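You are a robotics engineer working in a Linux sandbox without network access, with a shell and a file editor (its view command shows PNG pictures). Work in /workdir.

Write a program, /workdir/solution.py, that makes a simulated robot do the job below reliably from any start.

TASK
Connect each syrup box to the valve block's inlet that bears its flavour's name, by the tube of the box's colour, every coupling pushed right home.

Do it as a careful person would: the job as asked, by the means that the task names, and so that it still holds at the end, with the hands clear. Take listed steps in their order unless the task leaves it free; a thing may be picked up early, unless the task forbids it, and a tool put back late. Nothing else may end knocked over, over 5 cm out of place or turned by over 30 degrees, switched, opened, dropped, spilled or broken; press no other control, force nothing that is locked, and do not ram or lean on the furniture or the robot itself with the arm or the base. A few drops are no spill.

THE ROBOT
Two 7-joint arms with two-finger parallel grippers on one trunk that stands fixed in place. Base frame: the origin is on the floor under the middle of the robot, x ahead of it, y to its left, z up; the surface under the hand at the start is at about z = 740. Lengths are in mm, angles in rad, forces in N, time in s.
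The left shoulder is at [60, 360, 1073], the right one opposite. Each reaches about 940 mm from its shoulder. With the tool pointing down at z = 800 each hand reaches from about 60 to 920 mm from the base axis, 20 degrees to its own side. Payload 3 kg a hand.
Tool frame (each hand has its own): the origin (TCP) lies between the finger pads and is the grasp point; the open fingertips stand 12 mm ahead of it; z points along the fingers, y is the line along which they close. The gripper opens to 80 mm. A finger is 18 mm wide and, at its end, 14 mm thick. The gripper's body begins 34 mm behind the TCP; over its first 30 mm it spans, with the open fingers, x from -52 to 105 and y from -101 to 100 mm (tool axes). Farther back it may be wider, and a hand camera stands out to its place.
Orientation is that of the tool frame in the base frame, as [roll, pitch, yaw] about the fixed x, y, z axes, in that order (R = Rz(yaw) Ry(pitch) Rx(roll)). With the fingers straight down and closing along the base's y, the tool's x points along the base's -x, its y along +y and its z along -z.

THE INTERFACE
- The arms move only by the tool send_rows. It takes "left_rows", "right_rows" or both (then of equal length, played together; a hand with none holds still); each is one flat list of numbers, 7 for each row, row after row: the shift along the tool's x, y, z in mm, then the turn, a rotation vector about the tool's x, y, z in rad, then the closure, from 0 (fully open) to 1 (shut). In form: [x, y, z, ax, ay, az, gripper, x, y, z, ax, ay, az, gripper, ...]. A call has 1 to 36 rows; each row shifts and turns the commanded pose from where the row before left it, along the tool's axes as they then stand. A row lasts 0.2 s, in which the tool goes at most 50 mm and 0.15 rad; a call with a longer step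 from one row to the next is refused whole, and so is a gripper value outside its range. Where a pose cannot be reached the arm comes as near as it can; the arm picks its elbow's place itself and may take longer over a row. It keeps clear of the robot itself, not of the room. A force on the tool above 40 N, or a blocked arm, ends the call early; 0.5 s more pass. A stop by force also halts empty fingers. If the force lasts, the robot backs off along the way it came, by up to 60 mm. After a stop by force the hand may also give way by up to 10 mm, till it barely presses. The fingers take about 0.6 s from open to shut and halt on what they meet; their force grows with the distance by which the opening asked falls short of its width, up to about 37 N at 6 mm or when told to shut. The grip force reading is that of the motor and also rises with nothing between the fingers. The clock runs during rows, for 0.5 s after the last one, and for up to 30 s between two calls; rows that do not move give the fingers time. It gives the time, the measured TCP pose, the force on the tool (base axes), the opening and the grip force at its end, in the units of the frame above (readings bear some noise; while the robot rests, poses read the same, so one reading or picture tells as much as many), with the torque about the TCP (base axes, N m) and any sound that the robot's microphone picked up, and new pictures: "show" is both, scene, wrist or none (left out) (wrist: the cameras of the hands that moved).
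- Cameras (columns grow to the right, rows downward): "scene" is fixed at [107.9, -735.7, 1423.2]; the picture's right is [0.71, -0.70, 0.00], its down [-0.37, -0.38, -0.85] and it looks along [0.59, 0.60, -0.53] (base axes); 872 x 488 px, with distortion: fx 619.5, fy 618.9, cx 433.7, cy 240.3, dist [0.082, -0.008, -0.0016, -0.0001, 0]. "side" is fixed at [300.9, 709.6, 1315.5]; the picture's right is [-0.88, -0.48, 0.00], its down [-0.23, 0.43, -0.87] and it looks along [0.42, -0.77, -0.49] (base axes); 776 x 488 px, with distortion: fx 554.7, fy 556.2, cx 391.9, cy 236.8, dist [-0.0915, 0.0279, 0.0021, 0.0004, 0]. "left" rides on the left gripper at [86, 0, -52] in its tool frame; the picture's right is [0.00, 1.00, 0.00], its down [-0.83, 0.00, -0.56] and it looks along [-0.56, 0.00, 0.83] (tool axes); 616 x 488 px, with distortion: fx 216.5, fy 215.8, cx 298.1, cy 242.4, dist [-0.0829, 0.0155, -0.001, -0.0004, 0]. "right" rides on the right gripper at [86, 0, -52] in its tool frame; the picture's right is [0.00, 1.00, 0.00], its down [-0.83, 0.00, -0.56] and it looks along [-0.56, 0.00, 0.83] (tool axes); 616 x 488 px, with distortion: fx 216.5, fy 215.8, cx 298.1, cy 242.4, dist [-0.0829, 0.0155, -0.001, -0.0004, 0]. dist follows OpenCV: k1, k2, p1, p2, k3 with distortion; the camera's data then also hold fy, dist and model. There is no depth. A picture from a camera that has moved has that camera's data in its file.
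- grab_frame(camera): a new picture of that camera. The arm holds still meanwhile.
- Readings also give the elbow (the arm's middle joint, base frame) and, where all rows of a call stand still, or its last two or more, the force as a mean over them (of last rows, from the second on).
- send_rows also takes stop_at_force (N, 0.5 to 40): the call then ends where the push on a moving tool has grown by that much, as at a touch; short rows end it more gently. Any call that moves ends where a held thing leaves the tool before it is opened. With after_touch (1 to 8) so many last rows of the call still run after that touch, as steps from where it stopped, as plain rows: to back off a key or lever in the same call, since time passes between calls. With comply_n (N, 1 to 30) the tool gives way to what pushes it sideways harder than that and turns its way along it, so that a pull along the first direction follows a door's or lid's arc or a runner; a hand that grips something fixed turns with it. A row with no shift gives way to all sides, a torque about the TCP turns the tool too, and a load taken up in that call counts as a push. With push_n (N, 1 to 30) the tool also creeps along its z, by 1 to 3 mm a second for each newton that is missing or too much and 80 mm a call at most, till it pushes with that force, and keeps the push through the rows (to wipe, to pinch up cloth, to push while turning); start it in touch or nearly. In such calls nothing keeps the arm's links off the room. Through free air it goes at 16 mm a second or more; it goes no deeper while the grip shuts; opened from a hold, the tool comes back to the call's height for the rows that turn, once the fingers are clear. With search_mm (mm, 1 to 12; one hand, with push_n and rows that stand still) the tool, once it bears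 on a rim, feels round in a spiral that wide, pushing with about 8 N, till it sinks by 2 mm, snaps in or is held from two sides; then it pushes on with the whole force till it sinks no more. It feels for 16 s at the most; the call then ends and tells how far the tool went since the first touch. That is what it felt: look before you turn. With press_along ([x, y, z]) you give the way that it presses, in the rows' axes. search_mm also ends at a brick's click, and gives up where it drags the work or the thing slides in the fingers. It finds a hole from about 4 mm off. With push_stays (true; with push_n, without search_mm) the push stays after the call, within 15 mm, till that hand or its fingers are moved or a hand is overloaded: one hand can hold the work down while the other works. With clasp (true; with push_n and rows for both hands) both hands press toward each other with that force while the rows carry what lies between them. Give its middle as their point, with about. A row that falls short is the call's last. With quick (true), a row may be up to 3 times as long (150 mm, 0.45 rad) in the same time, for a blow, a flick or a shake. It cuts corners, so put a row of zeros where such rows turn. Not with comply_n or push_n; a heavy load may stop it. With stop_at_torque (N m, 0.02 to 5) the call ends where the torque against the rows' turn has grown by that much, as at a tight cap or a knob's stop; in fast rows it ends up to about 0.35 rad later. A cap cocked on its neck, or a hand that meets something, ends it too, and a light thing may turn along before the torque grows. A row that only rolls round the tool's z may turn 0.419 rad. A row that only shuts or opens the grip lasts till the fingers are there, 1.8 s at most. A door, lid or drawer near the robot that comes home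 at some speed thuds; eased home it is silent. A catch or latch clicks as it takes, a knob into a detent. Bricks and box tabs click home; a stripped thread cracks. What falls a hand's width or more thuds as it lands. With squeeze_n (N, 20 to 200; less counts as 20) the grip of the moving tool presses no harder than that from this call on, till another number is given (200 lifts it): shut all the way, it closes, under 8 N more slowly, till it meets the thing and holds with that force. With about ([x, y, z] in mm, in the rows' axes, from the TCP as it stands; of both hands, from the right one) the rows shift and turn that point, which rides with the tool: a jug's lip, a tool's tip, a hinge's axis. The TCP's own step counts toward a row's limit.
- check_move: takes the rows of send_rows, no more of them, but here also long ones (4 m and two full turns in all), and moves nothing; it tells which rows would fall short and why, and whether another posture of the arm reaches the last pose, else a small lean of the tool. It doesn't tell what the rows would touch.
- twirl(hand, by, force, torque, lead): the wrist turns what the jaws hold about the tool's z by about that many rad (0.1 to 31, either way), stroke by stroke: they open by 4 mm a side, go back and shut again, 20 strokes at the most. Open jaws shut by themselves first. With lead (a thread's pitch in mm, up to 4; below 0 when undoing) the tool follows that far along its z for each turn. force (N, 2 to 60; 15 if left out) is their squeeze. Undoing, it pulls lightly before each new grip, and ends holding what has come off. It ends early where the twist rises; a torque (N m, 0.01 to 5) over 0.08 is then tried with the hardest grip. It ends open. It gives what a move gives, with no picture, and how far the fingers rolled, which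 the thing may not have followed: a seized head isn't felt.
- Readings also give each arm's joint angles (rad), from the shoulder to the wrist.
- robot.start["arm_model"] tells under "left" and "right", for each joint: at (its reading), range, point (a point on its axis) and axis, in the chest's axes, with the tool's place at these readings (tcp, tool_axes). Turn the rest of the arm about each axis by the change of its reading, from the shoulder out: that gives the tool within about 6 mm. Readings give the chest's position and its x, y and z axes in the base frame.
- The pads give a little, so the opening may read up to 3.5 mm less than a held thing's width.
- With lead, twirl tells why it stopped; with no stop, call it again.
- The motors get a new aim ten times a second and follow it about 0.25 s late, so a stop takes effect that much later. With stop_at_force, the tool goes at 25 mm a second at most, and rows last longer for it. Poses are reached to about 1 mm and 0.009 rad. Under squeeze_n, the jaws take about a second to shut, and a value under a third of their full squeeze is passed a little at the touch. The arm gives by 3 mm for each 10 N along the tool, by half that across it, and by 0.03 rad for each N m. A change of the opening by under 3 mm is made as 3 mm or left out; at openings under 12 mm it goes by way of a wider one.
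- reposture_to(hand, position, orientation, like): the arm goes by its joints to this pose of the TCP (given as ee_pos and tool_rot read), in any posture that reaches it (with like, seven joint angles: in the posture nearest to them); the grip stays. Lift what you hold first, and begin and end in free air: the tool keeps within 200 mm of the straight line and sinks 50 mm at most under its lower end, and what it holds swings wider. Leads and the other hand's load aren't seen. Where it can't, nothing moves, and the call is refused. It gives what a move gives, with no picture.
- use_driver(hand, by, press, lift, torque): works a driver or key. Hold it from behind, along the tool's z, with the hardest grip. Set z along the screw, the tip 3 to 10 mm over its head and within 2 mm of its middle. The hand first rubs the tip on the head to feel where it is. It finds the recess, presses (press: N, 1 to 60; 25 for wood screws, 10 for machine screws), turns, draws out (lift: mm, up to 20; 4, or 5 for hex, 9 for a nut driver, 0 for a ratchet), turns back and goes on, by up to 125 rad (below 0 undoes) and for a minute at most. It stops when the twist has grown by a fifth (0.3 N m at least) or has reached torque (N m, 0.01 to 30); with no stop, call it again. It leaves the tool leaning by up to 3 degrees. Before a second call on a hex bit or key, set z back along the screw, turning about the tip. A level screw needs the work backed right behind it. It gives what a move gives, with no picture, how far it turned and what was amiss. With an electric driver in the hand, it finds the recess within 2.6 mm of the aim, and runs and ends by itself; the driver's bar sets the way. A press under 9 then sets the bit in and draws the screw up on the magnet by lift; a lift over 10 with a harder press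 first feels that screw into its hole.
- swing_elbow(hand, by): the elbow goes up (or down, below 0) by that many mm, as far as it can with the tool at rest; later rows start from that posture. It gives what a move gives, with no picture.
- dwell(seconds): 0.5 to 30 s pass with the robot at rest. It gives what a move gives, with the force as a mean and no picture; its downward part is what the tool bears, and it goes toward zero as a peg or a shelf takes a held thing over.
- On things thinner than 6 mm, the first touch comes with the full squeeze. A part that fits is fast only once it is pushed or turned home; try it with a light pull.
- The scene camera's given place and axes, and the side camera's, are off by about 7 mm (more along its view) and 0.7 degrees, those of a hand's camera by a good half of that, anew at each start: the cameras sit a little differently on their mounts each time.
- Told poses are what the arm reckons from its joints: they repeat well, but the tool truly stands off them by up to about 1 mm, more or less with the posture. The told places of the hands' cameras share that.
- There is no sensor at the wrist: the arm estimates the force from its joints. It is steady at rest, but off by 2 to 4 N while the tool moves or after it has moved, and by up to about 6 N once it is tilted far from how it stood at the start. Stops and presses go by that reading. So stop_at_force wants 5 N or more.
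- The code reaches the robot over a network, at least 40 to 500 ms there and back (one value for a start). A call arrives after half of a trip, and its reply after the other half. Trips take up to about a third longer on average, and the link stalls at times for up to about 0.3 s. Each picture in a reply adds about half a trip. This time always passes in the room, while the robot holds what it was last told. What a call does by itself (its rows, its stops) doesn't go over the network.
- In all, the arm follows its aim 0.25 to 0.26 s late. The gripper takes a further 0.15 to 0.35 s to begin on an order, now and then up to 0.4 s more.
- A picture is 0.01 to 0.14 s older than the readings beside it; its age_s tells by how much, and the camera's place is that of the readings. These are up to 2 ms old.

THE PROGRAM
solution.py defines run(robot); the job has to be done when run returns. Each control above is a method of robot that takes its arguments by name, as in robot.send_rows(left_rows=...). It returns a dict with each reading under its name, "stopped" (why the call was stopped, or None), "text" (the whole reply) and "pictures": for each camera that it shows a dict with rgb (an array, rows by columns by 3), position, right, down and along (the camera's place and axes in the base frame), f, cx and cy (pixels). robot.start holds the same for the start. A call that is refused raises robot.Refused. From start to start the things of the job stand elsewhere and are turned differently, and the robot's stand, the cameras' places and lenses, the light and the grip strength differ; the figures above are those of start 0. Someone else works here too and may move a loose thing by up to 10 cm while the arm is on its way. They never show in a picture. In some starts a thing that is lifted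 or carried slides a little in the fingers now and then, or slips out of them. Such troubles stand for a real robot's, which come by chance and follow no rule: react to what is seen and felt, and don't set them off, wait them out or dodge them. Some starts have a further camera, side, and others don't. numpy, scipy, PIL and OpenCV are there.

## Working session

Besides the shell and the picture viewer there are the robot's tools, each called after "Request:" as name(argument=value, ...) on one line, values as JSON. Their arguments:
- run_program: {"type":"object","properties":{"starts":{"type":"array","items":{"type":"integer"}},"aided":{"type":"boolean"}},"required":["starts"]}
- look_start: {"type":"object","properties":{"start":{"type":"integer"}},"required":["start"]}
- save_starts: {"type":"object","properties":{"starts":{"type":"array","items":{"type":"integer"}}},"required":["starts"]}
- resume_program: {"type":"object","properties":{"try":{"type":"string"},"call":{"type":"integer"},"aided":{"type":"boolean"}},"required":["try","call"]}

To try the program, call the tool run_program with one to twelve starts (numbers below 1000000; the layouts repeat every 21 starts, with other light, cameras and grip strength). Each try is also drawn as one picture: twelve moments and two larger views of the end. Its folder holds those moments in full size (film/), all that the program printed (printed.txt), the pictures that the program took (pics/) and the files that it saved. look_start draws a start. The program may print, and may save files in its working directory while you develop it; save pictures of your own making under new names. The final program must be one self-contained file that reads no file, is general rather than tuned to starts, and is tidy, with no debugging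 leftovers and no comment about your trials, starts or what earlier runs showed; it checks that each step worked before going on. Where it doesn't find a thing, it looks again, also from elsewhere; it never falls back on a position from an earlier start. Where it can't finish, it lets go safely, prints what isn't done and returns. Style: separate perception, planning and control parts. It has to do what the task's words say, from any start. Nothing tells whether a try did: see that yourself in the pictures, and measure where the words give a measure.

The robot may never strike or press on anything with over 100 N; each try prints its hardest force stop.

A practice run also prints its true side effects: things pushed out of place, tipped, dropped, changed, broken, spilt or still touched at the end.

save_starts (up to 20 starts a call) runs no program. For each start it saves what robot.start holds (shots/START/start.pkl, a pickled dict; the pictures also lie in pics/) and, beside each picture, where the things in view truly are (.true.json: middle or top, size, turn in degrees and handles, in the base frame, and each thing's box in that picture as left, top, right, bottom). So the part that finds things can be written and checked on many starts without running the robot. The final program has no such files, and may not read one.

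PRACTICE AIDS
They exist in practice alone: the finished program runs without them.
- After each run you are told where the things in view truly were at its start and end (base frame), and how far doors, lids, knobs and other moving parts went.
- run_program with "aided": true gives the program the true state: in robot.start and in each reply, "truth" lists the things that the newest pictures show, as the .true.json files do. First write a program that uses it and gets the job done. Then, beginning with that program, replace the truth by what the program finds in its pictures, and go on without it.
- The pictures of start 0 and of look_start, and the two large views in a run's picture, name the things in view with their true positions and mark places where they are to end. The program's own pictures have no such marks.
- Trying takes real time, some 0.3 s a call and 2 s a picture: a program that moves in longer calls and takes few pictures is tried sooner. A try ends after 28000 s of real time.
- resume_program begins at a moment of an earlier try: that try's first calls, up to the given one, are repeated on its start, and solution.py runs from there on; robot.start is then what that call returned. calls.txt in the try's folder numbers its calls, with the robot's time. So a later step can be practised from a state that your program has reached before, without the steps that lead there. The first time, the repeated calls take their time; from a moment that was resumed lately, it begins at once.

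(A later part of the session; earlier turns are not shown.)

Request:
run_program(starts=[127,128,130,133,137,139,142,145], aided=true)

```text
start 127: the program ran to its end; ended at 4935 s after 1463 calls; force stops 0; side effects: none; picture: runs/040_start127/film.png
truly, at the start (base frame, mm): red tube middle [733.0, 67.0, 744.0]; red coupling middle [746.0, 340.0, 748.0], turned 90.0 degrees; red coupling middle [720.0, -207.0, 748.0], turned 6.0 degrees; yellow tube middle [618.0, -88.0, 744.0]; yellow coupling middle [573.0, 182.0, 748.0], turned 11.0 degrees; yellow coupling middle [661.0, -359.0, 748.0], turned -175.0 degrees; green tube middle [762.0, -54.0, 744.0]; green coupling middle [760.0, 220.0, 748.0], turned 87.0 degrees; green coupling middle [762.0, -328.0, 748.0], turned 9.0 degrees; blue tube middle [707.0, -56.0, 744.0]; blue coupling middle [705.0, 218.0, 748.0], turned 22.0 degrees; blue coupling middle [707.0, -331.0, 748.0], turned 13.0 degrees; purple tube middle [662.0, 11.0, 744.0]; purple coupling middle [656.0, 285.0, 748.0], turned 4.0 degrees; purple coupling middle [670.0, -263.0, 748.0], turned 171.0 degrees; tonic syrup box middle [880.0, 240.0, 840.0], turned -90.0 degrees
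truly, at the end (base frame, mm): red tube middle [711.0, 0.0, 744.0]; red coupling middle [706.0, 274.0, 749.0], turned 141.0 degrees; red coupling middle [723.0, -274.0, 748.0], turned 43.0 degrees; yellow tube middle [657.0, 96.0, 770.0]; yellow coupling middle [784.0, 240.0, 792.0], turned -65.0 degrees; yellow coupling middle [785.0, -50.0, 792.0], turned -114.0 degrees; green tube middle [655.0, 1.0, 766.0]; green coupling middle [784.0, 131.0, 792.0], turned -90.0 degrees; green coupling middle [785.0, -134.0, 792.0], turned -91.0 degrees; blue tube middle [649.0, -122.0, 768.0]; blue coupling middle [784.0, -230.0, 791.0], turned 70.0 degrees; blue coupling middle [785.0, -8.0, 792.0], turned 174.0 degrees; purple tube middle [655.0, -215.0, 766.0]; purple coupling middle [788.0, -340.0, 792.0], turned 73.0 degrees; purple coupling middle [785.0, -92.0, 792.0], turned -122.0 degrees
[285] Looking again, since the coupling has turned in the fingers.
[415] Looking again, since the coupling did not snap into the port.
[493] Looking again, since the coupling did not snap into the port.
[568] Looking again, since the coupling did not snap into the port.
[693] Looking again, since the coupling did not snap into the port.
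[743] Looking again, since the coupling has turned in the fingers.
[1038] Looking again, since the coupling could not be freed.
[1074] Looking again, since the coupling could not be freed.
[1110] Looking again, since the coupling could not be freed.
[1146] Looking again, since the coupling could not be freed.
[1183] Looking again, since the coupling could not be freed.
[1221] Looking again, since the coupling could not be freed.
[1259] Looking again, since the coupling could not be freed.
[1297] Looking again, since the coupling could not be freed.
[1335] Looking again, since the coupling could not be freed.
[1373] Looking again, since the coupling could not be freed.
[1411] Looking again, since the coupling could not be freed.
[1449] Looking again, since the coupling could not be freed.
[1463] Not done: the tube of box 1 from the left is not in its box.
[1463] Not done: the tube of box 1 from the left is not in its inlet.

start 128: the program crashed; ended at 4810 s after 1576 calls; force stops 0; side effects: none; picture: runs/040_start128/film.png
truly, at the start (base frame, mm): red tube middle [724.0, 10.0, 744.0]; red coupling middle [727.0, 284.0, 748.0], turned 92.0 degrees; red coupling middle [720.0, -264.0, 748.0], turned 8.0 degrees; yellow tube middle [625.0, -12.0, 744.0]; yellow coupling middle [636.0, 262.0, 748.0], turned -1.0 degrees; yellow coupling middle [612.0, -286.0, 748.0], turned 173.0 degrees; green tube middle [759.0, -105.0, 744.0]; green coupling middle [762.0, 169.0, 748.0], turned 86.0 degrees; green coupling middle [753.0, -379.0, 748.0], turned 8.0 degrees; blue tube middle [691.0, -121.0, 744.0]; blue coupling middle [704.0, 153.0, 748.0], turned 20.0 degrees; blue coupling middle [678.0, -394.0, 748.0], turned 11.0 degrees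; purple tube middle [677.0, 23.0, 744.0]; purple coupling middle [686.0, 296.0, 748.0], turned 1.0 degrees; purple coupling middle [670.0, -251.0, 748.0], turned 168.0 degrees; berry syrup box middle [881.0, -393.0, 840.0], turned -89.0 degrees
truly, at the end (base frame, mm): red tube middle [667.0, 225.0, 759.0]; red coupling middle [654.0, 497.0, 749.0], turned 0.0 degrees; red coupling middle [669.0, -45.0, 751.0], turned 167.0 degrees; yellow tube middle [644.0, 189.0, 756.0]; yellow coupling middle [640.0, 461.0, 749.0], turned 6.0 degrees; yellow coupling middle [647.0, -83.0, 749.0], turned -177.0 degrees; green tube middle [565.0, 132.0, 693.0]; green coupling middle [783.0, 81.0, 792.0], turned -91.0 degrees; green coupling middle [467.0, 162.0, 471.0], turned 128.0 degrees; blue tube middle [645.0, -309.0, 744.0]; blue coupling middle [631.0, -36.0, 749.0], turned -87.0 degrees; blue coupling middle [672.0, -582.0, 751.0], turned -99.0 degrees; purple tube middle [675.0, -377.0, 746.0]; purple coupling middle [692.0, -104.0, 749.0], turned 59.0 degrees; purple coupling middle [640.0, -648.0, 748.0], turned -93.0 degrees
 it was.
[934] Looking again, since the port is not where it was.
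[991] Looking again, since the port is not where it was.
[1062] Looking again, since the port is not where it was.
[1111] Looking again, since the port is not where it was.
[1167] Looking again, since the port is not where it was.
[1224] Looking again, since the port is not where it was.
[1283] Looking again, since the port is not where it was.
[1326] Looking again, since the coupling has turned in the fingers.
[1378] Looking again, since the port is not where it was.
[1419] Looking again, since the coupling has turned in the fingers.
[1508] Looking again, since the port is not where it was.
[1576] Not done: the tube of box 1 from the left is not in its box.
[1576] Not done: the tube of box 1 from the left is not in its inlet.
[1576] Not done: the tube of box 2 from the left is not in its box.
[1576] Not done: the tube of box 2 from the left is not in its inlet.
[1576] Not done: the tube of box 3 from the left is not in its inlet.
[1576] Not done: the tube of box 4 from the left is not in its box.
[1576] Not done: the tube of box 4 from the left is not in its inlet.
[1576] Not done: the tube of box 5 from the left is not in its box.
[1576] Not done: the tube of box 5 from the left is not in its inlet.
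Traceback (most recent call last):
  File "solution.py", line 2051, in run
    job.work()
    ~~~~~~~~^^
  File "solution.py", line 1973, in work
    if not self.step():
           ~~~~~~~~~^^
  File "solution.py", line 1966, in step
    self.connect(tube)
    ~~~~~~~~~~~~^^^^^^
  File "solution.py", line 1942, in connect
    self.plug_first(tube)
    ~~~~~~~~~~~~~~~^^^^^^
  File "solution.py", line 1923, in plug_first
    self.lead_to_inlet(arm, tube)
    ~~~~~~~~~~~~~~~~~~^^^^^^^^^^^
  File "solution.py", line 1908, in lead_to_inlet
    self.plug(arm, tube, tube.inlet)
    ~~~~~~~~~^^^^^^^^^^^^^^^^^^^^^^^
  File "solution.py", line 1854, in plug
    if self.push_home(arm, port, axes, self.set_in(arm, tube.colour, port, axes, search)):
                                       ~~~~~~~~~~~^^^^^^^^^^^^^^^^^^^^^^^^^^^^^^^^^^^^^^
  File "solution.py", line 1796, in set_in
    raise Mishap("the coupling has turned in the fingers")
<run_path>.Mishap: the coupling has turned in the fingers

start 130: the program ran to its end; ended at 1940 s after 656 calls; force stops 1, the hardest at 40 N; side effects: none; picture: runs/040_start130/film.png
truly, at the start (base frame, mm): red tube middle [732.0, 126.0, 744.0]; red coupling middle [734.0, 400.0, 748.0], turned 98.0 degrees; red coupling middle [751.0, -147.0, 748.0], turned 58.0 degrees; yellow tube middle [605.0, 45.0, 744.0]; yellow coupling middle [591.0, 316.0, 748.0], turned -1.0 degrees; yellow coupling middle [662.0, -222.0, 748.0], turned 155.0 degrees; green tube middle [767.0, -11.0, 744.0]; green coupling middle [771.0, 263.0, 748.0], turned 76.0 degrees; green coupling middle [762.0, -285.0, 748.0], turned 16.0 degrees; blue tube middle [706.0, -38.0, 744.0]; blue coupling middle [692.0, 236.0, 748.0],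 turned 58.0 degrees; blue coupling middle [723.0, -311.0, 748.0], turned 67.0 degrees; purple tube middle [626.0, 79.0, 746.0]; purple coupling middle [680.0, 348.0, 748.0], turned 18.0 degrees; purple coupling middle [575.0, -190.0, 748.0], turned -139.0 degrees; lagoon syrup box middle [880.0, -130.0, 840.0], turned -90.0 degrees
truly, at the end (base frame, mm): red tube middle [658.0, 267.0, 769.0]; red coupling middle [784.0, 133.0, 792.0], turned -9.0 degrees; red coupling middle [780.0, 443.0, 792.0], turned 121.0 degrees; yellow tube middle [658.0, 196.0, 769.0]; yellow coupling middle [784.0, 50.0, 792.0], turned 8.0 degrees; yellow coupling middle [784.0, 340.0, 792.0], turned 100.0 degrees; green tube middle [654.0, 98.0, 766.0]; green coupling middle [783.0, 230.0, 792.0], turned -90.0 degrees; green coupling middle [785.0, -35.0, 792.0], turned -90.0 degrees; blue tube middle [649.0, -20.0, 769.0]; blue coupling middle [784.0, -130.0, 792.0], turned 71.0 degrees; blue coupling middle [784.0, 92.0, 792.0], turned 89.0 degrees; purple tube middle [651.0, -119.0, 766.0]; purple coupling middle [779.0, -248.0, 792.0], turned -43.0 degrees; purple coupling middle [785.0, 8.0, 792.0], turned -162.0 degrees; cola syrup box middle [862.0, 493.0, 840.0], turned -59.0 degrees

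start 133: the program ran to its end; ended at 2389 s after 820 calls; force stops 1, the hardest at 40 N; side effects: none; picture: runs/040_start133/film.png
truly, at the start (base frame, mm): red tube middle [732.0, 63.0, 744.0]; red coupling middle [739.0, 337.0, 748.0], turned 93.0 degrees; red coupling middle [724.0, -211.0, 748.0], turned 7.0 degrees; yellow tube middle [608.0, -111.0, 744.0]; yellow coupling middle [570.0, 160.0, 748.0], turned 26.0 degrees; yellow coupling middle [643.0, -383.0, 748.0], turned 164.0 degrees; green tube middle [757.0, -89.0, 744.0]; green coupling middle [765.0, 185.0, 748.0], turned 94.0 degrees; green coupling middle [747.0, -363.0, 748.0], turned 7.0 degrees; blue tube middle [699.0, -48.0, 744.0]; blue coupling middle [696.0, 226.0, 748.0], turned 25.0 degrees; blue coupling middle [701.0, -322.0, 748.0], turned 13.0 degrees; purple tube middle [630.0, 67.0, 745.0]; purple coupling middle [658.0, 339.0, 748.0], turned 1.0 degrees; purple coupling middle [564.0, -197.0, 748.0], turned -114.0 degrees; tonic syrup box middle [880.0, 240.0, 840.0], turned -90.0 degrees
truly, at the end (base frame, mm): red tube middle [679.0, 193.0, 770.0]; red coupling middle [783.0, 33.0, 792.0], turned 66.0 degrees; red coupling middle [818.0, 355.0, 792.0], turned 100.0 degrees; yellow tube middle [658.0, 97.0, 767.0]; yellow coupling middle [784.0, -51.0, 792.0], turned -52.0 degrees; yellow coupling middle [784.0, 240.0, 792.0], turned 132.0 degrees; green tube middle [655.0, -7.0, 765.0]; green coupling middle [785.0, 131.0, 792.0], turned -89.0 degrees; green coupling middle [784.0, -135.0, 792.0], turned -90.0 degrees; blue tube middle [650.0, -120.0, 770.0]; blue coupling middle [786.0, -228.0, 792.0], turned -46.0 degrees; blue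 coupling middle [785.0, -9.0, 792.0], turned -169.0 degrees; purple tube middle [653.0, -216.0, 767.0]; purple coupling middle [784.0, -93.0, 792.0], turned 51.0 degrees; purple coupling middle [787.0, -338.0, 792.0], turned 94.0 degrees
[460] Looking again, since the coupling did not snap into the port.
[558] Looking again, since the coupling did not snap into the port.

start 137: the program ran to its end; ended at 2931 s after 954 calls; force stops 0; side effects: none; picture: runs/040_start137/film.png
truly, at the start (base frame, mm): red tube middle [725.0, 77.0, 744.0]; red coupling middle [730.0, 351.0, 748.0], turned 94.0 degrees; red coupling middle [721.0, -197.0, 748.0], turned 7.0 degrees; yellow tube middle [605.0, -71.0, 744.0]; yellow coupling middle [627.0, 202.0, 748.0], turned -3.0 degrees; yellow coupling middle [580.0, -344.0, 748.0], turned 170.0 degrees; green tube middle [748.0, -44.0, 744.0]; green coupling middle [743.0, 230.0, 748.0], turned 97.0 degrees; green coupling middle [750.0, -318.0, 748.0], turned 10.0 degrees; blue tube middle [693.0, -61.0, 744.0]; blue coupling middle [693.0, 213.0, 748.0], turned 24.0 degrees; blue coupling middle [693.0, -336.0, 748.0], turned 13.0 degrees; purple tube middle [631.0, 45.0, 744.0]; purple coupling middle [644.0, 319.0, 748.0], turned 0.0 degrees; purple coupling middle [620.0, -229.0, 748.0], turned 167.0 degrees; lagoon syrup box middle [880.0, -230.0, 840.0], turned -90.0 degrees
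truly, at the end (base frame, mm): red tube middle [661.0, 181.0, 773.0]; red coupling middle [787.0, 36.0, 792.0], turned -92.0 degrees; red coupling middle [783.0, 352.0, 792.0], turned -74.0 degrees; yellow tube middle [658.0, 93.0, 771.0]; yellow coupling middle [783.0, 240.0, 792.0], turned 91.0 degrees; yellow coupling middle [786.0, -48.0, 792.0], turned 88.0 degrees; green tube middle [657.0, 10.0, 766.0]; green coupling middle [784.0, 131.0, 792.0], turned -91.0 degrees; green coupling middle [785.0, -132.0, 792.0], turned -92.0 degrees; blue tube middle [650.0, -118.0, 769.0]; blue coupling middle [784.0, -230.0, 792.0], turned -72.0 degrees; blue coupling middle [785.0, -6.0, 792.0], turned 174.0 degrees; purple tube middle [652.0, -218.0, 766.0]; purple coupling middle [778.0, -347.0, 792.0], turned 78.0 degrees; purple coupling middle [785.0, -90.0, 792.0], turned -116.0 degrees
[393] Looking again, since the coupling did not snap into the port.
[487] Looking again, since the coupling has turned in the fingers.
[761] Looking again, since the coupling did not snap into the port.
[837] Looking again, since the coupling did not snap into the port.

start 139: the program ran to its end; ended at 3951 s after 1234 calls; force stops 37, the hardest at 40 N; side effects: w tonic tube a on the floor; w tonic tube b on the floor; picture: runs/040_start139/film.png
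truly, at the start (base frame, mm): red tube middle [729.0, 27.0, 744.0]; red coupling middle [735.0, 301.0, 748.0], turned 93.0 degrees; red coupling middle [722.0, -247.0, 748.0], turned 7.0 degrees; yellow tube middle [654.0, -111.0, 744.0]; yellow coupling middle [640.0, 162.0, 748.0], turned 4.0 degrees; yellow coupling middle [666.0, -385.0, 748.0], turned 178.0 degrees; green tube middle [753.0, -76.0, 744.0]; green coupling middle [768.0, 197.0, 748.0], turned 93.0 degrees; green coupling middle [736.0, -350.0, 748.0], turned 6.0 degrees; blue tube middle [705.0, -89.0, 744.0]; blue coupling middle [706.0, 185.0, 748.0], turned 24.0 degrees; blue coupling middle [704.0, -363.0, 748.0], turned 13.0 degrees; purple tube middle [611.0, -34.0, 744.0]; purple coupling middle [608.0, 240.0, 748.0], turned 4.0 degrees; purple coupling middle [617.0, -308.0, 748.0], turned 170.0 degrees; tonic syrup box middle [880.0, 190.0, 840.0], turned -90.0 degrees
truly, at the end (base frame, mm): red tube middle [679.0, 138.0, 767.0]; red coupling middle [814.0, 302.0, 791.0], turned -73.0 degrees; red coupling middle [789.0, -16.0, 792.0], turned 101.0 degrees; yellow tube middle [505.0, 345.0, 4.0]; yellow coupling middle [319.0, 181.0, 9.0], turned 108.0 degrees; yellow coupling middle [568.0, 596.0, 9.0], turned -17.0 degrees; green tube middle [599.0, -102.0, 744.0]; green coupling middle [638.0, 169.0, 749.0], turned 169.0 degrees; green coupling middle [540.0, -369.0, 748.0], turned -26.0 degrees; blue tube middle [653.0, -168.0, 767.0]; blue coupling middle [786.0, -278.0, 792.0], turned 66.0 degrees; blue coupling middle [789.0, -58.0, 792.0], turned -174.0 degrees; purple tube middle [669.0, -261.0, 770.0]; purple coupling middle [816.0, -393.0, 792.0], turned 77.0 degrees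; purple coupling middle [788.0, -142.0, 792.0], turned 90.0 degrees
[272] Looking again, since the coupling did not snap into the port.
[392] Looking again, since the coupling did not snap into the port.
[444] Looking again, since the port is not where it was.
[483] Looking again, since the coupling has turned in the fingers.
[551] Looking again, since the coupling did not snap into the port.
[626] Looking again, since the coupling did not snap into the port.
[839] Looking again, since the coupling did not snap into the port.
[900] Looking again, since the coupling did not snap into the port.
[1047] Looking again, since the coupling has turned in the fingers.
[1164] Looking again, since no loose end of the tube is in sight.
[1175] Looking again, since no loose end of the tube is in sight.
[1186] Looking again, since no loose end of the tube is in sight.
[1198] Looking again, since no loose end of the tube is in sight.
[1210] Looking again, since no loose end of the tube is in sight.
[1221] Looking again, since no loose end of the tube is in sight.
[1234] Not done: the tube of box 2 from the left is not in its box.
[1234] Not done: the tube of box 2 from the left is not in its inlet.
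[1234] Not done: the tube of box 3 from the left is not in its box.
[1234] Not done: the tube of box 3 from the left is not in its inlet.

start 142: the program ran to its end; ended at 2458 s after 804 calls; force stops 0; side effects: none; picture: runs/040_start142/film.png
truly, at the start (base frame, mm): red tube middle [736.0, 98.0, 744.0]; red coupling middle [753.0, 371.0, 748.0], turned 91.0 degrees; red coupling middle [718.0, -176.0, 748.0], turned 5.0 degrees; yellow tube middle [608.0, -101.0, 744.0]; yellow coupling middle [616.0, 173.0, 748.0], turned 7.0 degrees; yellow coupling middle [595.0, -374.0, 748.0], turned 56.0 degrees; green tube middle [760.0, -106.0, 744.0]; green coupling middle [755.0, 168.0, 748.0], turned 97.0 degrees; green coupling middle [764.0, -380.0, 748.0], turned 10.0 degrees; blue tube middle [696.0, -147.0, 744.0]; blue coupling middle [701.0, 127.0, 748.0], turned 23.0 degrees; blue coupling middle [690.0, -421.0, 748.0], turned 12.0 degrees; purple tube middle [631.0, 11.0, 746.0]; purple coupling middle [680.0, 280.0, 748.0], turned -2.0 degrees; purple coupling middle [537.0, -243.0, 748.0], turned -180.0 degrees; lagoon syrup box middle [880.0, -230.0, 840.0], turned -90.0 degrees
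truly, at the end (base frame, mm): red tube middle [663.0, 195.0, 770.0]; red coupling middle [784.0, 35.0, 792.0], turned 68.0 degrees; red coupling middle [785.0, 352.0, 792.0], turned 104.0 degrees; yellow tube middle [659.0, 96.0, 767.0]; yellow coupling middle [786.0, 242.0, 792.0], turned 19.0 degrees; yellow coupling middle [784.0, -49.0, 792.0], turned -150.0 degrees; green tube middle [657.0, -1.0, 765.0]; green coupling middle [788.0, 130.0, 792.0], turned -89.0 degrees; green coupling middle [784.0, -133.0, 792.0], turned -91.0 degrees; blue tube middle [649.0, -120.0, 769.0]; blue coupling middle [784.0, -230.0, 792.0], turned 86.0 degrees; blue coupling middle [784.0, -7.0, 792.0], turned 123.0 degrees; purple tube middle [651.0, -217.0, 766.0]; purple coupling middle [781.0, -345.0, 792.0], turned 85.0 degrees; purple coupling middle [783.0, -91.0, 792.0], turned -133.0 degrees
[387] Looking again, since the coupling has turned in the fingers.

start 145: the program crashed; ended at 3290 s after 1090 calls; force stops 0; side effects: none; picture: runs/040_start145/film.png
truly, at the start (base frame, mm): red tube middle [720.0, -3.0, 744.0]; red coupling middle [716.0, 271.0, 748.0], turned 93.0 degrees; red coupling middle [723.0, -277.0, 748.0], turned 9.0 degrees; yellow tube middle [637.0, 9.0, 744.0]; yellow coupling middle [635.0, 283.0, 748.0], turned 2.0 degrees; yellow coupling middle [636.0, -265.0, 748.0], turned 176.0 degrees; green tube middle [752.0, -85.0, 744.0]; green coupling middle [752.0, 189.0, 748.0], turned 86.0 degrees; green coupling middle [749.0, -359.0, 748.0], turned 9.0 degrees; blue tube middle [689.0, -125.0, 744.0]; blue coupling middle [691.0, 149.0, 748.0], turned 38.0 degrees; blue coupling middle [684.0, -400.0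, 748.0], turned 33.0 degrees; purple tube middle [673.0, 40.0, 744.0]; purple coupling middle [679.0, 314.0, 748.0], turned 15.0 degrees; purple coupling middle [654.0, -234.0, 748.0], turned 66.0 degrees
truly, at the end (base frame, mm): red tube middle [704.0, 215.0, 744.0]; red coupling middle [665.0, 486.0, 749.0], turned 43.0 degrees; red coupling middle [732.0, -57.0, 749.0], turned -174.0 degrees; yellow tube middle [614.0, 120.0, 757.0]; yellow coupling middle [616.0, 393.0, 749.0], turned 179.0 degrees; yellow coupling middle [639.0, -150.0, 748.0], turned 11.0 degrees; green tube middle [564.0, 116.0, 692.0]; green coupling middle [785.0, 82.0, 792.0], turned -91.0 degrees; green coupling middle [468.0, 138.0, 468.0], turned 129.0 degrees; blue tube middle [671.0, -280.0, 744.0]; blue coupling middle [634.0, -9.0, 749.0], turned -173.0 degrees; blue coupling middle [697.0, -553.0, 749.0], turned 5.0 degrees; purple tube middle [658.0, -377.0, 748.0]; purple coupling middle [671.0, -650.0, 748.0], turned 101.0 degrees; purple coupling middle [640.0, -104.0, 753.0], turned 84.0 degrees
[331] Looking again, since the coupling did not snap into the port.
[396] Looking again, since the port is not where it was.
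[462] Looking again, since the port is not where it was.
[528] Looking again, since the port is not where it was.
[590] Looking again, since the port is not where it was.
[652] Looking again, since the port is not where it was.
[707] Looking again, since the port is not where it was.
[781] Looking again, since the port is not where it was.
[840] Looking again, since the port is not where it was.
[889] Looking again, since the port is not where it was.
[968] Looking again, since the port is not where it was.
[1028] Looking again, since the port is not where it was.
[1090] Not done: the tube of box 1 from the left is not in its box.
[1090] Not done: the tube of box 1 from the left is not in its inlet.
[1090] Not done: the tube of box 2 from the left is not in its box.
[1090] Not done: the tube of box 2 from the left is not in its inlet.
[1090] Not done: the tube of box 3 from the left is not in its inlet.
[1090] Not done: the tube of box 4 from the left is not in its box.
[1090] Not done: the tube of box 4 from the left is not in its inlet.
[1090] Not done: the tube of box 5 from the left is not in its box.
[1090] Not done: the tube of box 5 from the left is not in its inlet.
Traceback (most recent call last):
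  File "solution.py", line 2051, in run
    job.work()
    ~~~~~~~~^^
  File "solution.py", line 1973, in work
    if not self.step():
           ~~~~~~~~~^^
  File "solution.py", line 1966, in step
    self.connect(tube)
    ~~~~~~~~~~~~^^^^^^
  File "solution.py", line 1942, in connect
    self.plug_first(tube)
    ~~~~~~~~~~~~~~~^^^^^^
  File "solution.py", line 1923, in plug_first
    self.lead_to_inlet(arm, tube)
    ~~~~~~~~~~~~~~~~~~^^^^^^^^^^^
  File "solution.py", line 1908, in lead_to_inlet
    self.plug(arm, tube, tube.inlet)
    ~~~~~~~~~^^^^^^^^^^^^^^^^^^^^^^^
  File "solution.py", line 1849, in plug
    self.locate(arm, port)
    ~~~~~~~~~~~^^^^^^^^^^^
  File "solution.py", line 1786, in locate
    raise Mishap("the port is not where it was")
<run_path>.Mishap: the port is not where it was
```

```bash
cd /workdir && ls && ls runs | tail -30 && python3 t_plugs.py 040
```

```text
__pycache__
base.py
build.sh
camu.py
dbg.py
dev.py
devsol.py
devtail.py
ed.py
exp_plug.py
exp_tail.py
final.py
hack1.py
kin.py
last.py
lay.py
lay2.py
lg.sh
lib.py
mock.py
mosaic.py
offl.py
pic.py
pics
pitch.pkl
runs
s118.pkl
setstate.sh
sheet.py
shots
solution.py
solution_027.py
src
src_v1
src_v2
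src_v3
src_v4
src_v5
src_v6
src_v7
start0
t_118.py
t_arc.py
t_box.py
t_col.py
t_course.py
t_edge.py
t_hand.py
t_inhand.py
t_land.py
t_m.py
t_map.py
t_names.py
t_next.py
t_order.py
t_pitch.py
t_plan.py
t_plugs.py
t_ports.py
t_spot.py
t_surv.py
t_tubes.py
t_turn.py
t_turn2.py
t_turn3.py
t_turn4.py
t_turn5.py
t_v.py
tops.py
view
036_start112
036_start113
036_start116
036_start118
036_start121
036_start122
036_start124
036_start125
037_start105
037_start108
037_start110
037_start111
037_start113
037_start114
037_start115
037_start116
037_start117
037_start118
037_start121
037_start124
038_start124
039_start124
040_start127
040_start128
040_start130
040_start133
040_start137
040_start139
040_start142
040_start145
139 fails 83
box 0 found hist [0 0 0 0 0 0 0 0 0] fail [0 0 0 0 0 0 0 0 0]Traceback (most recent call last):
  File "/workdir/t_plugs.py", line 19, in <module>
    print(' off y',np.percentile(B[:,1],[1,5,25,50,75,95,99]).round(1),'z',np.percentile(B[:,2],[1,5,25,50,75,95,99]).round(1))
                   ~~~~~~~~~~~~~^^^^^^^^^^^^^^^^^^^^^^^^^^^^^
    return _quantile_unchecked(
        a, q, axis, out, overwrite_input, method, keepdims, weights)
    return _ureduce(a,
                    func=_quantile_ureduce_func,
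    ...<5 lines>...
                    overwrite_input=overwrite_input,
                    method=method)
    r = func(a, **kwargs)
    result = _quantile(arr,
                       quantiles=q,
    ...<2 lines>...
                       out=out,
                       weights=wgt)
    slices_having_nans = np.isnan(arr[-1, ...])
                                  ~~~^^^^^^^^^
IndexError: index -1 is out of bounds for axis 0 with size 0
```

```bash
cd /workdir && cat hack1.py && cat src/j_hands.py
```

```text
import random
_ths=[0,0,4,7,10,13,16,19,25,10,13]
def _take(self,arm,coupling):
    th=random.choice(_ths); print('  TRUE pitch',th, round(np.degrees(coupling.pitch)))
    p,R=plug_grasp(coupling); pv=coupling.at(-PIVOT_BACK); loc=(pv-p)@R
    R2=tool_axes(coupling.heading,PLUG_TILT+min(coupling.pitch,rad(3))-rad(th))
    if not self.take(arm,(pv-R2@loc,R2),BY_SIDES): return False
    arm.pivot=(pv-arm.pose[0])@arm.pose[1]*[1,0,1]
    return True
Fitter.take_to_plug=_take
PEEK=False

# ---------------------------------------------------------------------------------------------
# Control: handling couplings
# ---------------------------------------------------------------------------------------------

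GIVE = 0.28     # how far the arm yields, in mm for each N
TWIST = rad(2.2) * np.array([1, 1, -1, -1, -1, -1, 1, 1])


class Fitter(Crew):
    def spy(self, *args):  #D
        pass  #D
  #D
    def take(self, arm, pose, grip):
        """Goes down to a pose and shuts the fingers. Tells whether they hold a thing of the expected width."""
        arm.closure = 1 - grip.opening / 80
        above = shifted(pose, 22 * UP)
        arm.travel(self.way_to(arm, above, 0.0 if np.linalg.norm(arm.pose[0] - pose[0]) < 80 else 95.0), 30.0, rest=1)
        arm.settle(above, 0.8)
        arm.move([shifted(pose, -grip.press * UP)], 4.0, stop_at_force=12.0, rest=1)
        miss = (arm.pose[0] - pose[0]).round(1), arm.force  #D
        shut = arm.pose[0][2] < pose[0][2] + 2.8 and not arm.set_opening(0.0, squeeze_n=grip.squeeze)
        print("   grip", *miss, arm.width)  #D
        if not (shut and grip.widths[0] < arm.width < grip.widths[1]):
            self.let_go(arm, grip.opening)
            return False
        arm.grip, arm.way_down = grip, [pose]
        return True

    def take_to_plug(self, arm, coupling):
        if not self.take(arm, plug_grasp(coupling), BY_SIDES):
            return False
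        arm.pivot = (coupling.at(-PIVOT_BACK) - arm.pose[0]) @ arm.pose[1] * [1, 0, 1]
        return True

    def last_look(self, arm, sight, pose, grip):
        """The coupling as measured with one more look from just above a pose."""
        arm.closure = 1 - grip.opening / 80
        view = self.look(arm, shifted(pose, 65 * UP))
        coupling = fit_coupling(sight.views + [view], sight.coupling)
        alone = coupling and fit_coupling([view, view], coupling)
        if not alone or alone.misfit > 0.25 or np.linalg.norm(coupling.centre - sight.coupling.centre) > 5:
            raise Mishap("the coupling is no longer where it was")
        return rested(self.scene, coupling)

    def let_go(self, arm, opening, retreat=30 * UP):
        arm.grip = None
        arm.set_opening(opening)
        arm.move([shifted(arm.pose, retreat)], 8.0, stop_at_force=12.0)

    def lower(self, arm, pose, height=90.0):
        """Carries what is held over the other tubes to a place on the table. Tells if it got down there."""
        for point in self.way_to(arm, raised(pose, self.scene.table_z + height), height):
            arm.draw(point)
        arm.move([shifted(pose, 0.5 * UP)], 5.0, stop_at_force=8.0)
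        arm.check_hold()
        return arm.pose[0][2] < pose[0][2] + 3

    def take_by_ends(self, arm, sight, place):
        """Takes a coupling by its end faces. Gives the pose that lays it at a place; None if it is not held."""
        for turn, tilt, reach in end_grasps(self.scene, sight.coupling)[:12]:
            pose = end_grasp(sight.coupling, turn, tilt, reach)
            goal = end_grasp(place, np.sign(turn) * np.pi / 2, min(tilt, rad(15)), reach)
            if turn * place.heading < 0 and arm.reaches(self.way_to(arm, pose) + [goal]):
                print(f"  moving it to {place.centre[:2].round()} by {np.degrees([turn, tilt]).round()}")  #D
                coupling = self.last_look(arm, sight, pose, BY_ENDS)
                return goal if self.take(arm, end_grasp(coupling, turn, tilt, reach), BY_ENDS) else None
        return None

    def take_by_tube(self, arm, sight, place, tried):
        """Takes a coupling's tube. Gives the pose that brings it to a place or, with none, a little way ahead."""
        for spot, turn, tilt in tube_grasps(self.scene, sight, tried)[:12]:
            if place:
                behind = np.linalg.norm(sight.coupling.centre - spot.centre)
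                target = Coupling(spot.colour, place.at(-behind), place.heading)
            else:
                run = free_run(self.scene, sight, spot)
                target = Coupling(spot.colour, spot.at(run), spot.heading)
                if run < 40:
                    continue
            pose, goal = tube_grasp(spot, turn, tilt), tube_grasp(target, turn, tilt)
            goal = shifted(goal, 3 * UP - max(8 - self.scene.room(goal), 0) * level(0.0))
            if arm.reaches(self.way_to(arm, pose) + [goal]):
                print(f"  hauling it to {target.centre[:2].round()} from {spot.centre.round(1)} {np.degrees([spot.heading, turn, tilt]).round()} {bool(place)}")  #D
                tried.append(spot.centre)
                return goal if self.take(arm, pose, BY_TUBE) else None
        return None

    def hold(self, arm, end):
        """Holds a tube's end where it lies, if the fingers can get at it."""
        sight = self.inspect(arm, end)
        print("  holding", sight and sight.coupling.colour)  #D
        if sight and not pinned(self.scene, sight) and not self.take_by_ends(arm, sight, sight.coupling):
            self.take_by_tube(arm, sight, sight.coupling, [])

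    def slide_out(self, arm, sight, tried):
        """Pushes a coupling out from under a loop by the tube behind it."""
        goal = self.take_by_tube(arm, sight, None, tried)
        if goal:
            arm.ease(shifted(arm.pose, 4 * UP))
            arm.ease(goal)
            self.let_go(arm, BY_TUBE.opening)

    def relocate(self, arm, sight, stretch, tried):
        """Moves a coupling to a free place in a stretch, and gives that place; None if it could not be taken."""
        start = sight.coupling.centre
        if stretch.near - stretch.side * start[1] > 120:
            ahead = np.array([self.scene.face_x - 130, stretch.side * stretch.near, self.scene.table_z])
            sight.views += [self.look_on(arm, pose) for pose in close_looks(self.scene, ahead)[::-2 * stretch.side]]
        place, tight = next(free_places(self.scene, sight, stretch, tried), (None, False))
        if place is None:
            raise Mishap("there is no place to lay the coupling")
        goal = self.take_by_ends(arm, sight, place) or self.take_by_tube(arm, sight, place, tried)
        if goal is None:
            return None
        shift, by_ends = np.abs(place.centre - start), arm.grip is BY_ENDS
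        in_lane = by_ends and shift[0] < 0.25 * shift[1] and not self.scene.looped
        if self.lower(arm, goal, 50.0 if in_lane else 90.0) and tight and by_ends:
            for aside in (35, -35, 0):
                arm.ease(shifted(goal, aside * across(place.heading) + UP))
        self.let_go(arm, arm.grip.opening)
        tried.append(place.centre)
        return place

    def fetch(self, arm, tube, end, stretch, take=True):
        """Brings a loose end into a stretch and, with take, grasps it there to plug it."""
        tried, fumbled, tube.stuck = [], False, None
        for attempt in range(8):
            sight = self.inspect(arm, end)
            if sight is None:
                break
            end = tube.note(end, sight.coupling)
            trouble = "the fingers missed it" if fumbled else hindrance(self.scene, sight, fussy=attempt < 2)
            print(f"  coupling {tube.colour} at {end.centre.round(1)}, heading {np.degrees(end.heading):.0f} pitch {np.degrees(end.pitch):.0f}: {trouble}")  #D
            if take and stretch.holds(end) and not trouble and arm.reaches(self.way_to(arm, plug_grasp(end))):
                end = tube.note(end, self.last_look(arm, sight, plug_grasp(end), BY_SIDES))
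                if self.take_to_plug(arm, end):
                    return
                fumbled = True
            elif pinned(self.scene, sight):
                self.slide_out(arm, sight, tried)
            elif place := self.relocate(arm, sight, stretch, tried):
                end, fumbled = tube.note(end, place), False
                if not take:
                    return
        tube.stuck = end.centre
        raise Mishap("the coupling could not be freed" if sight else "the coupling was not seen where it was expected")

    def lay_over(self, arm, side, port):
        """Draws the held tube from under the loops, turns it about in the air, and lays it over them toward a port."""
        lift, turn, arc = laying_ways(self.scene, side, arm.pose[0], port)
        for goal in lift:
            for pose in self.way_to(arm, goal, 0.0):
                arm.draw(pose)
        arm.travel(turn + arc[:1], 15.0, 0.06, rest=8)
        self.spy(arm)  #D
        arm.travel(arc[1:], 16.0)
        self.spy(arm)  #D
        arm.way_down = arc[::-1] + arc[1:] + [resting_pose(self.scene, arc[-1][0][1] - side * 10, -side, 45.0)]

    def locate(self, arm, port):
        """Measures a port again, from where the held tube does not hide it."""
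        axes = tool_axes(port.heading, PLUG_TILT)
        nearer = np.sign((arm.pose[0] - port.centre) @ across(port.heading)) or arm.side
        views = []
        for offset in np.array([80, 125, 45, -80]) * nearer:
            place = port.centre - 95 * port.way_in + offset * across(port.heading) + 70 * UP
            pose = backed_off(self.scene, (place, axes))
            if arm.side * pose[0][1] > -165:
                views.append(arm.look(self.way_to(arm, pose, 120.0), 25.0))
                places = [at_height(*pair, port.centre) for pair in sightings(views, port)]
                print(f"  port off by {[(place - port.centre).round(1) for place in places]}")  #D
                if places and np.linalg.norm(np.mean(places, axis=0) - port.centre) < 3.5:
                    return
                if len(places) > 1:
                    port.centre = np.mean(places, axis=0)
                    return
        raise Mishap("the port is not where it was")

    def set_in(self, arm, colour, port, axes, search):
        """Feels the held coupling's tip into a port. Gives the force that the arm reads with no push."""
        level_tip = in_hand(arm.pivot, 0.0)
        before = shifted(plug_pose(port, level_tip, axes, -50), 25 * UP)
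        far = np.linalg.norm(arm.pose[0] - before[0]) > 70
        view = arm.look(self.way_to(arm, before, 120.0 * far), 20.0, 0.08)
        pitch = held_pitch(tint(view, self.scene.palette, self.scene.table_z), arm.pose, arm.pivot, colour)
        if pitch > MOST_PITCH:
            raise Mishap("the coupling has turned in the fingers")
        near, nearer = (plug_pose(port, in_hand(arm.pivot, pitch), axes, depth) for depth in (-30, -8))
        arm.travel([near], 20.0, rest=1)
        unloaded, arm.heard_snap = arm.force, False
        if not arm.move([nearer], 5.0, stop_at_force=10.0, rest=1):
            arm.settle(nearer)
            unloaded = arm.force
        arm.send(arm.still(3), push_n=8.0, search_mm=search, press_along=(axes.T @ port.way_in).tolist())
        return unloaded

    def push_home(self, arm, port, axes, unloaded):
        """Levels a coupling whose tip is in a port, and pushes. Tells whether it snapped in; if not, draws it back.

        Where the tip has stayed on the rim it is not pushed, which would only turn the coupling in the fingers.
        """
        def offset():
            """Where the hand has got to: how deep, how far aside and how far up."""
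            return (arm.pose[0] - plug_pose(port, tip, axes, 0.0)[0]) @ frame

        def press(push, twist=()):
            """Steers the force toward a straight push; twisting to and fro takes the friction out of it."""
            to_tool = arm.pose[1].T
            rows = [[*to_tool @ (GIVE * (arm.force - unloaded + push * port.way_in)), 0, 0, 0, 1.0]]
            rows += [[0, 0, 0, *to_tool @ (angle * port.way_in), 1.0] for angle in twist]
            arm.send(rows + arm.still(2), about=tip.tolist())
            arm.check_hold()
            log.append(f"{offset()[0]:.1f}/{(arm.force - unloaded) @ port.way_in:.0f}{'!' * ('snap' in arm.reply['text'])}")  #D

        tip, frame = in_hand(arm.pivot, 0.0), axes @ tool_axes(0.0, PLUG_TILT).T
        depth, aside, up = offset()
        log = [f"found {depth:.1f} off {np.array([0, aside, up]).round(1)}"]  #D
        if depth > 8.5 or (depth > 2 and abs(aside) < 2.6):
            if abs(up) > 2.5 and not arm.heard_snap:
                arm.move([shifted(arm.pose, -up * frame[:, 2])], 1.5, stop_at_force=15.0, rest=1)
            for _ in range(3):
                if offset()[0] < 9 and not arm.heard_snap:
                    press(9.0, TWIST)
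            depth = offset()[0]
            for push in (13, 15, 16, 17, 18, 19, 20, 21, 22):
                if depth > 7.8 and offset()[0] < min(depth + 8, NOSE + 7) and not arm.heard_snap:
                    press(push, TWIST)
        if arm.heard_snap:
            press(10.0)
            press(0.0)
        else:
            arm.travel([shifted(arm.pose, -(offset()[0] + 30) * port.way_in)], 4.0)
        print('   ', *log, arm.heard_snap)  #D
        return arm.heard_snap

    def plug(self, arm, tube, port):
        tip = in_hand(arm.pivot, 0.0)
        for search in (6.0, 11.0):
            if port.on_box or search > 6:
                self.locate(arm, port)
            axes = next((axes for axes in plug_axes(self.scene, port, tip)[:8]
                         if arm.reaches([plug_pose(port, tip, axes, depth) for depth in (-30, NOSE + 12)])), None)
            if axes is None:
                raise Mishap("the port is out of reach")
            if self.push_home(arm, port, axes, self.set_in(arm, tube.colour, port, axes, search)):
                port.plugged = True
                return self.let_go(arm, BY_SIDES.opening, -50 * axes[:, 2])
        raise Mishap("the coupling did not snap into the port")

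    def unplug(self, arm, tube, port):
        if not self.take_to_plug(arm, Coupling(tube.colour, port.centre - BODY / 2 * port.way_in, port.heading)):
            raise Mishap("the plugged coupling could not be grasped")
        port.plugged = False
        arm.way_down = [resting_pose(self.scene, tube.side * self.scene.brink(tube.side), tube.side)]
        arm.travel([shifted(arm.pose, -45 * port.way_in)], 4.0)

    def stand_down(self, arm):
        """Puts down what a hand holds, opens it, and takes it up out of the tubes."""
        try:
            if arm.grip and not arm.is_at(arm.way_down[-1], 8.0, 0.1):
                *way, place = arm.way_down
                if way:
                    arm.travel(self.way_to(arm, way[0], 120.0) + way[1:], 16.0)
                self.lower(arm, place, 110.0)
        except Mishap as mishap:
            print(f"While putting a tube down: {mishap}.")
            if arm.grip:
                arm.ease((np.array([*arm.pose[0][:2], self.scene.table_z + 50]), arm.pose[1]))
        if arm.grip or arm.pose[0][2] < self.scene.table_z + 90:
            self.let_go(arm, arm.grip.opening if arm.grip else max(arm.width, BY_SIDES.opening), 70 * UP)
```

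```bash
cd /workdir && cat src/k_job.py && cat src/a_head.py
```

```text
# ---------------------------------------------------------------------------------------------
# The job
# ---------------------------------------------------------------------------------------------

class Job(Fitter):
    @property
    def setbacks(self):
        """What may go wrong in a step: a mishap, a refused call, or a fit to pictures that show too little."""
        return Mishap, self.robot.Refused, ValueError, IndexError

    def shift(self, plan):
        print("== shift", plan.tube.colour, plan.stretch.side, round(plan.stretch.near), plan.stretch.lanes and np.round(plan.stretch.lanes), plan.side)  #D
        plan.tube.shifts += 1
        if plan.held:
            self.hold(self.call_on(-plan.side), plan.held)
        if not self.arms[-plan.side].grip:
            self.call_on(plan.side)
        self.fetch(self.arms[plan.side], plan.tube, plan.tube.end_toward(plan.stretch.side), plan.stretch, take=False)
        for tube in self.scene.tubes:
            tube.stuck = None

    def expect_tail(self, tube, port, side):
        centre = np.array([self.scene.face_x - 140, port.centre[1] + side * 430, self.scene.table_z + 8])
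        tube.ends = [Coupling(tube.colour, centre, side * np.pi / 2)]

    def lead_to_inlet(self, arm, tube):
        self.lay_over(arm, tube.side, tube.inlet)
        self.plug(arm, tube, tube.inlet)
        self.spy(arm)  #D
        self.expect_tail(tube, tube.inlet, tube.side)

    def plug_first(self, tube):
        """The first tube goes straight to its box, a later one to its inlet."""
        arm, side = self.call_on(tube.side), tube.side
        self.fetch(arm, tube, tube.end_toward(side), stretch_beyond(self.scene, side, self.scene.looped, 100, 160))
        out = max(side * arm.pose[0][1], side * tube.box.centre[1] + 40)
        arm.way_down = [resting_pose(self.scene, side * out, side)]
        arm.travel([shifted(arm.pose, 30 * UP)], 10.0)
        if tube is first_tube(self.scene):
            self.plug(arm, tube, tube.box)
            self.expect_tail(tube, tube.box, -side)
        else:
            self.lead_to_inlet(arm, tube)

    def plug_second(self, tube):
        port, anchor = (tube.box, tube.inlet) if tube.inlet.plugged else (tube.inlet, tube.box)
        side = tube.side if port.on_box else -tube.side
        arm, stretch = self.call_on(side), taut_stretch(self.scene, side, anchor)
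        self.fetch(arm, tube, tube.ends[0], stretch)
        arm.way_down = [resting_pose(self.scene, side * (stretch.far - 20), side)]
        arm.travel([shifted(arm.pose, 30 * UP)], 10.0)
        self.plug(arm, tube, port)
        tube.ends = []

    def connect(self, tube):
        """Takes a tube on from the state it is in. One whose loose end is off the table is laid out anew."""
        print("== tube", tube.colour)  #D
        tube.tries, tube.course = tube.tries + 1, None
        if len(tube.open_ports) == 2:
            if not tube.ends:
                raise Mishap("no loose end of the tube is in sight")
            self.plug_first(tube)
            self.save()  #D
        elif not tube.ends or self.scene.inside_edges(tube.ends[0].centre) < 0:
            arm = self.call_on(tube.side)
            self.unplug(arm, tube, tube.box if tube.box.plugged else tube.inlet)
            self.lead_to_inlet(arm, tube)
        self.plug_second(tube)

    def save(self):  #D
        pass  #D
  #D
    def step(self):
        """Looks at how all things stand and does what comes next. Tells whether there was anything to do."""
        if self.scene is None:
            self.survey()
        for arm in self.arms.values():
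            self.stand_down(arm)
        self.save()  #D
        self.scan()
        tube = next_tube(self.scene)
        shift = tube and len(tube.open_ports) == 2 and next(shifts_wanted(self.scene), None)
        if shift:
            self.shift(shift)
        elif tube:
            self.connect(tube)
        return tube is not None

    def work(self):
        in_a_row = 0
        for _ in range(MOST_STEPS):
            try:
                if not self.step():
                    return
                in_a_row = 0
            except self.setbacks as mishap:
                in_a_row += 1
                if in_a_row > (2 * MOST_TRIES if self.scene else 2):
                    raise
                print(f"Looking again, since {mishap}.")

    def finish(self):
        """Takes the hands away, and tells what is not done."""
        for arm in self.arms.values():
            try:
                if self.scene:
                    self.stand_down(arm)
                self.park(arm)
            except self.setbacks as mishap:
                print(f"The {arm.hand} arm is not parked: {mishap}.")
        if self.scene is None:
            print("Not done: no tube is connected.")
        for tube in self.scene.tubes if self.scene else []:
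            for port in tube.open_ports:
                name = "box" if port.on_box else "inlet"
                print(f"Not done: the tube of box {tube.colour + 1} from the left is not in its {name}.")


def run(robot):
    job = Job(robot)
    try:
        job.work()
    except job.setbacks as mishap:
        print(f"Giving up: {mishap}.")
    finally:
        job.finish()
"""Connects each syrup box to the valve inlet of its flavour by the tube of its colour.

Parts: geometry and the model of the things, perception, planning, control, and the job itself.
Lengths are in mm, angles in rad, forces in N, all in the base frame unless said otherwise.
"""
from dataclasses import dataclass, field
from itertools import product

import cv2
import numpy as np
from scipy import ndimage
from scipy.optimize import least_squares, linear_sum_assignment
from scipy.spatial.transform import Rotation

# ---------------------------------------------------------------------------------------------
# Geometry, and the model of the things
# ---------------------------------------------------------------------------------------------

rad = np.radians
UP = np.array([0.0, 0.0, 1.0])
SIDE = {"left": 1, "right": -1}
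SHOULDER = np.array([60.0, 360.0])            # ahead, and out to its side
WRIST_BACK = 205.0                            # from the TCP, along the fingers
CAMERA_PLACE = np.array([86.0, 0.0, -52.0])   # in the tool frame

ROUGH_TABLE_Z = 740.0
PORT_HEIGHT = 52.0                      # a port's axis over the table
RING_RADIUS, INLET_RADIUS = 18.0, 14.5  # a box port's coloured ring, an inlet's dark disc
BOX_WIDTH, BOX_DEPTH, BOX_HEIGHT = 105.0, 170.0, 200.0
BLOCK_MARGIN, BLOCK_DEPTH, BLOCK_HEIGHT = 28.0, 130.0, 156.0
NOSE, BODY, RELIEF = 16.0, 30.0, 8.0    # a coupling's parts, from its tip back
BODY_RADIUS, RELIEF_RADIUS, TUBE_RADIUS = 8.4, 4.8, 3.3
PLUG_TILT = rad(30)                     # how far the fingers lean toward the nose of a coupling that they plug
PIVOT_BACK = 11.0                       # where it may pivot between them, behind the middle of its body
END_TO_END = 550.0                      # from the middle of a tube's one coupling to that of its other


def unit(v):
    return np.asarray(v, float) / np.linalg.norm(v)


def level(heading):
    """The level unit vector of a heading."""
    return np.array([np.cos(heading), np.sin(heading), 0.0])


def across(heading):
    """The level unit vector to the left of a heading."""
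    return np.array([-np.sin(heading), np.cos(heading), 0.0])


def heading_of(v):
    return float(np.arctan2(v[1], v[0]))


def wrap(angle):
    return (angle + np.pi) % (2 * np.pi) - np.pi


def tool_axes(heading, tilt):
    """Fingers down, leaning by tilt toward heading, closing across it, the camera behind."""
    z = np.sin(tilt) * level(heading) - np.cos(tilt) * UP
    y = across(heading)
    return np.column_stack([np.cross(y, z), y, z])


def in_hand(pivot, pitch, points=(BODY / 2 + NOSE, 0.0, 0.0)):
    """Where points of a held coupling, or its tip, are in the tool frame when its nose has pivoted up by pitch."""
    return pivot + np.add(points, [PIVOT_BACK, 0.0, 0.0]) @ tool_axes(0.0, PLUG_TILT - pitch)
```

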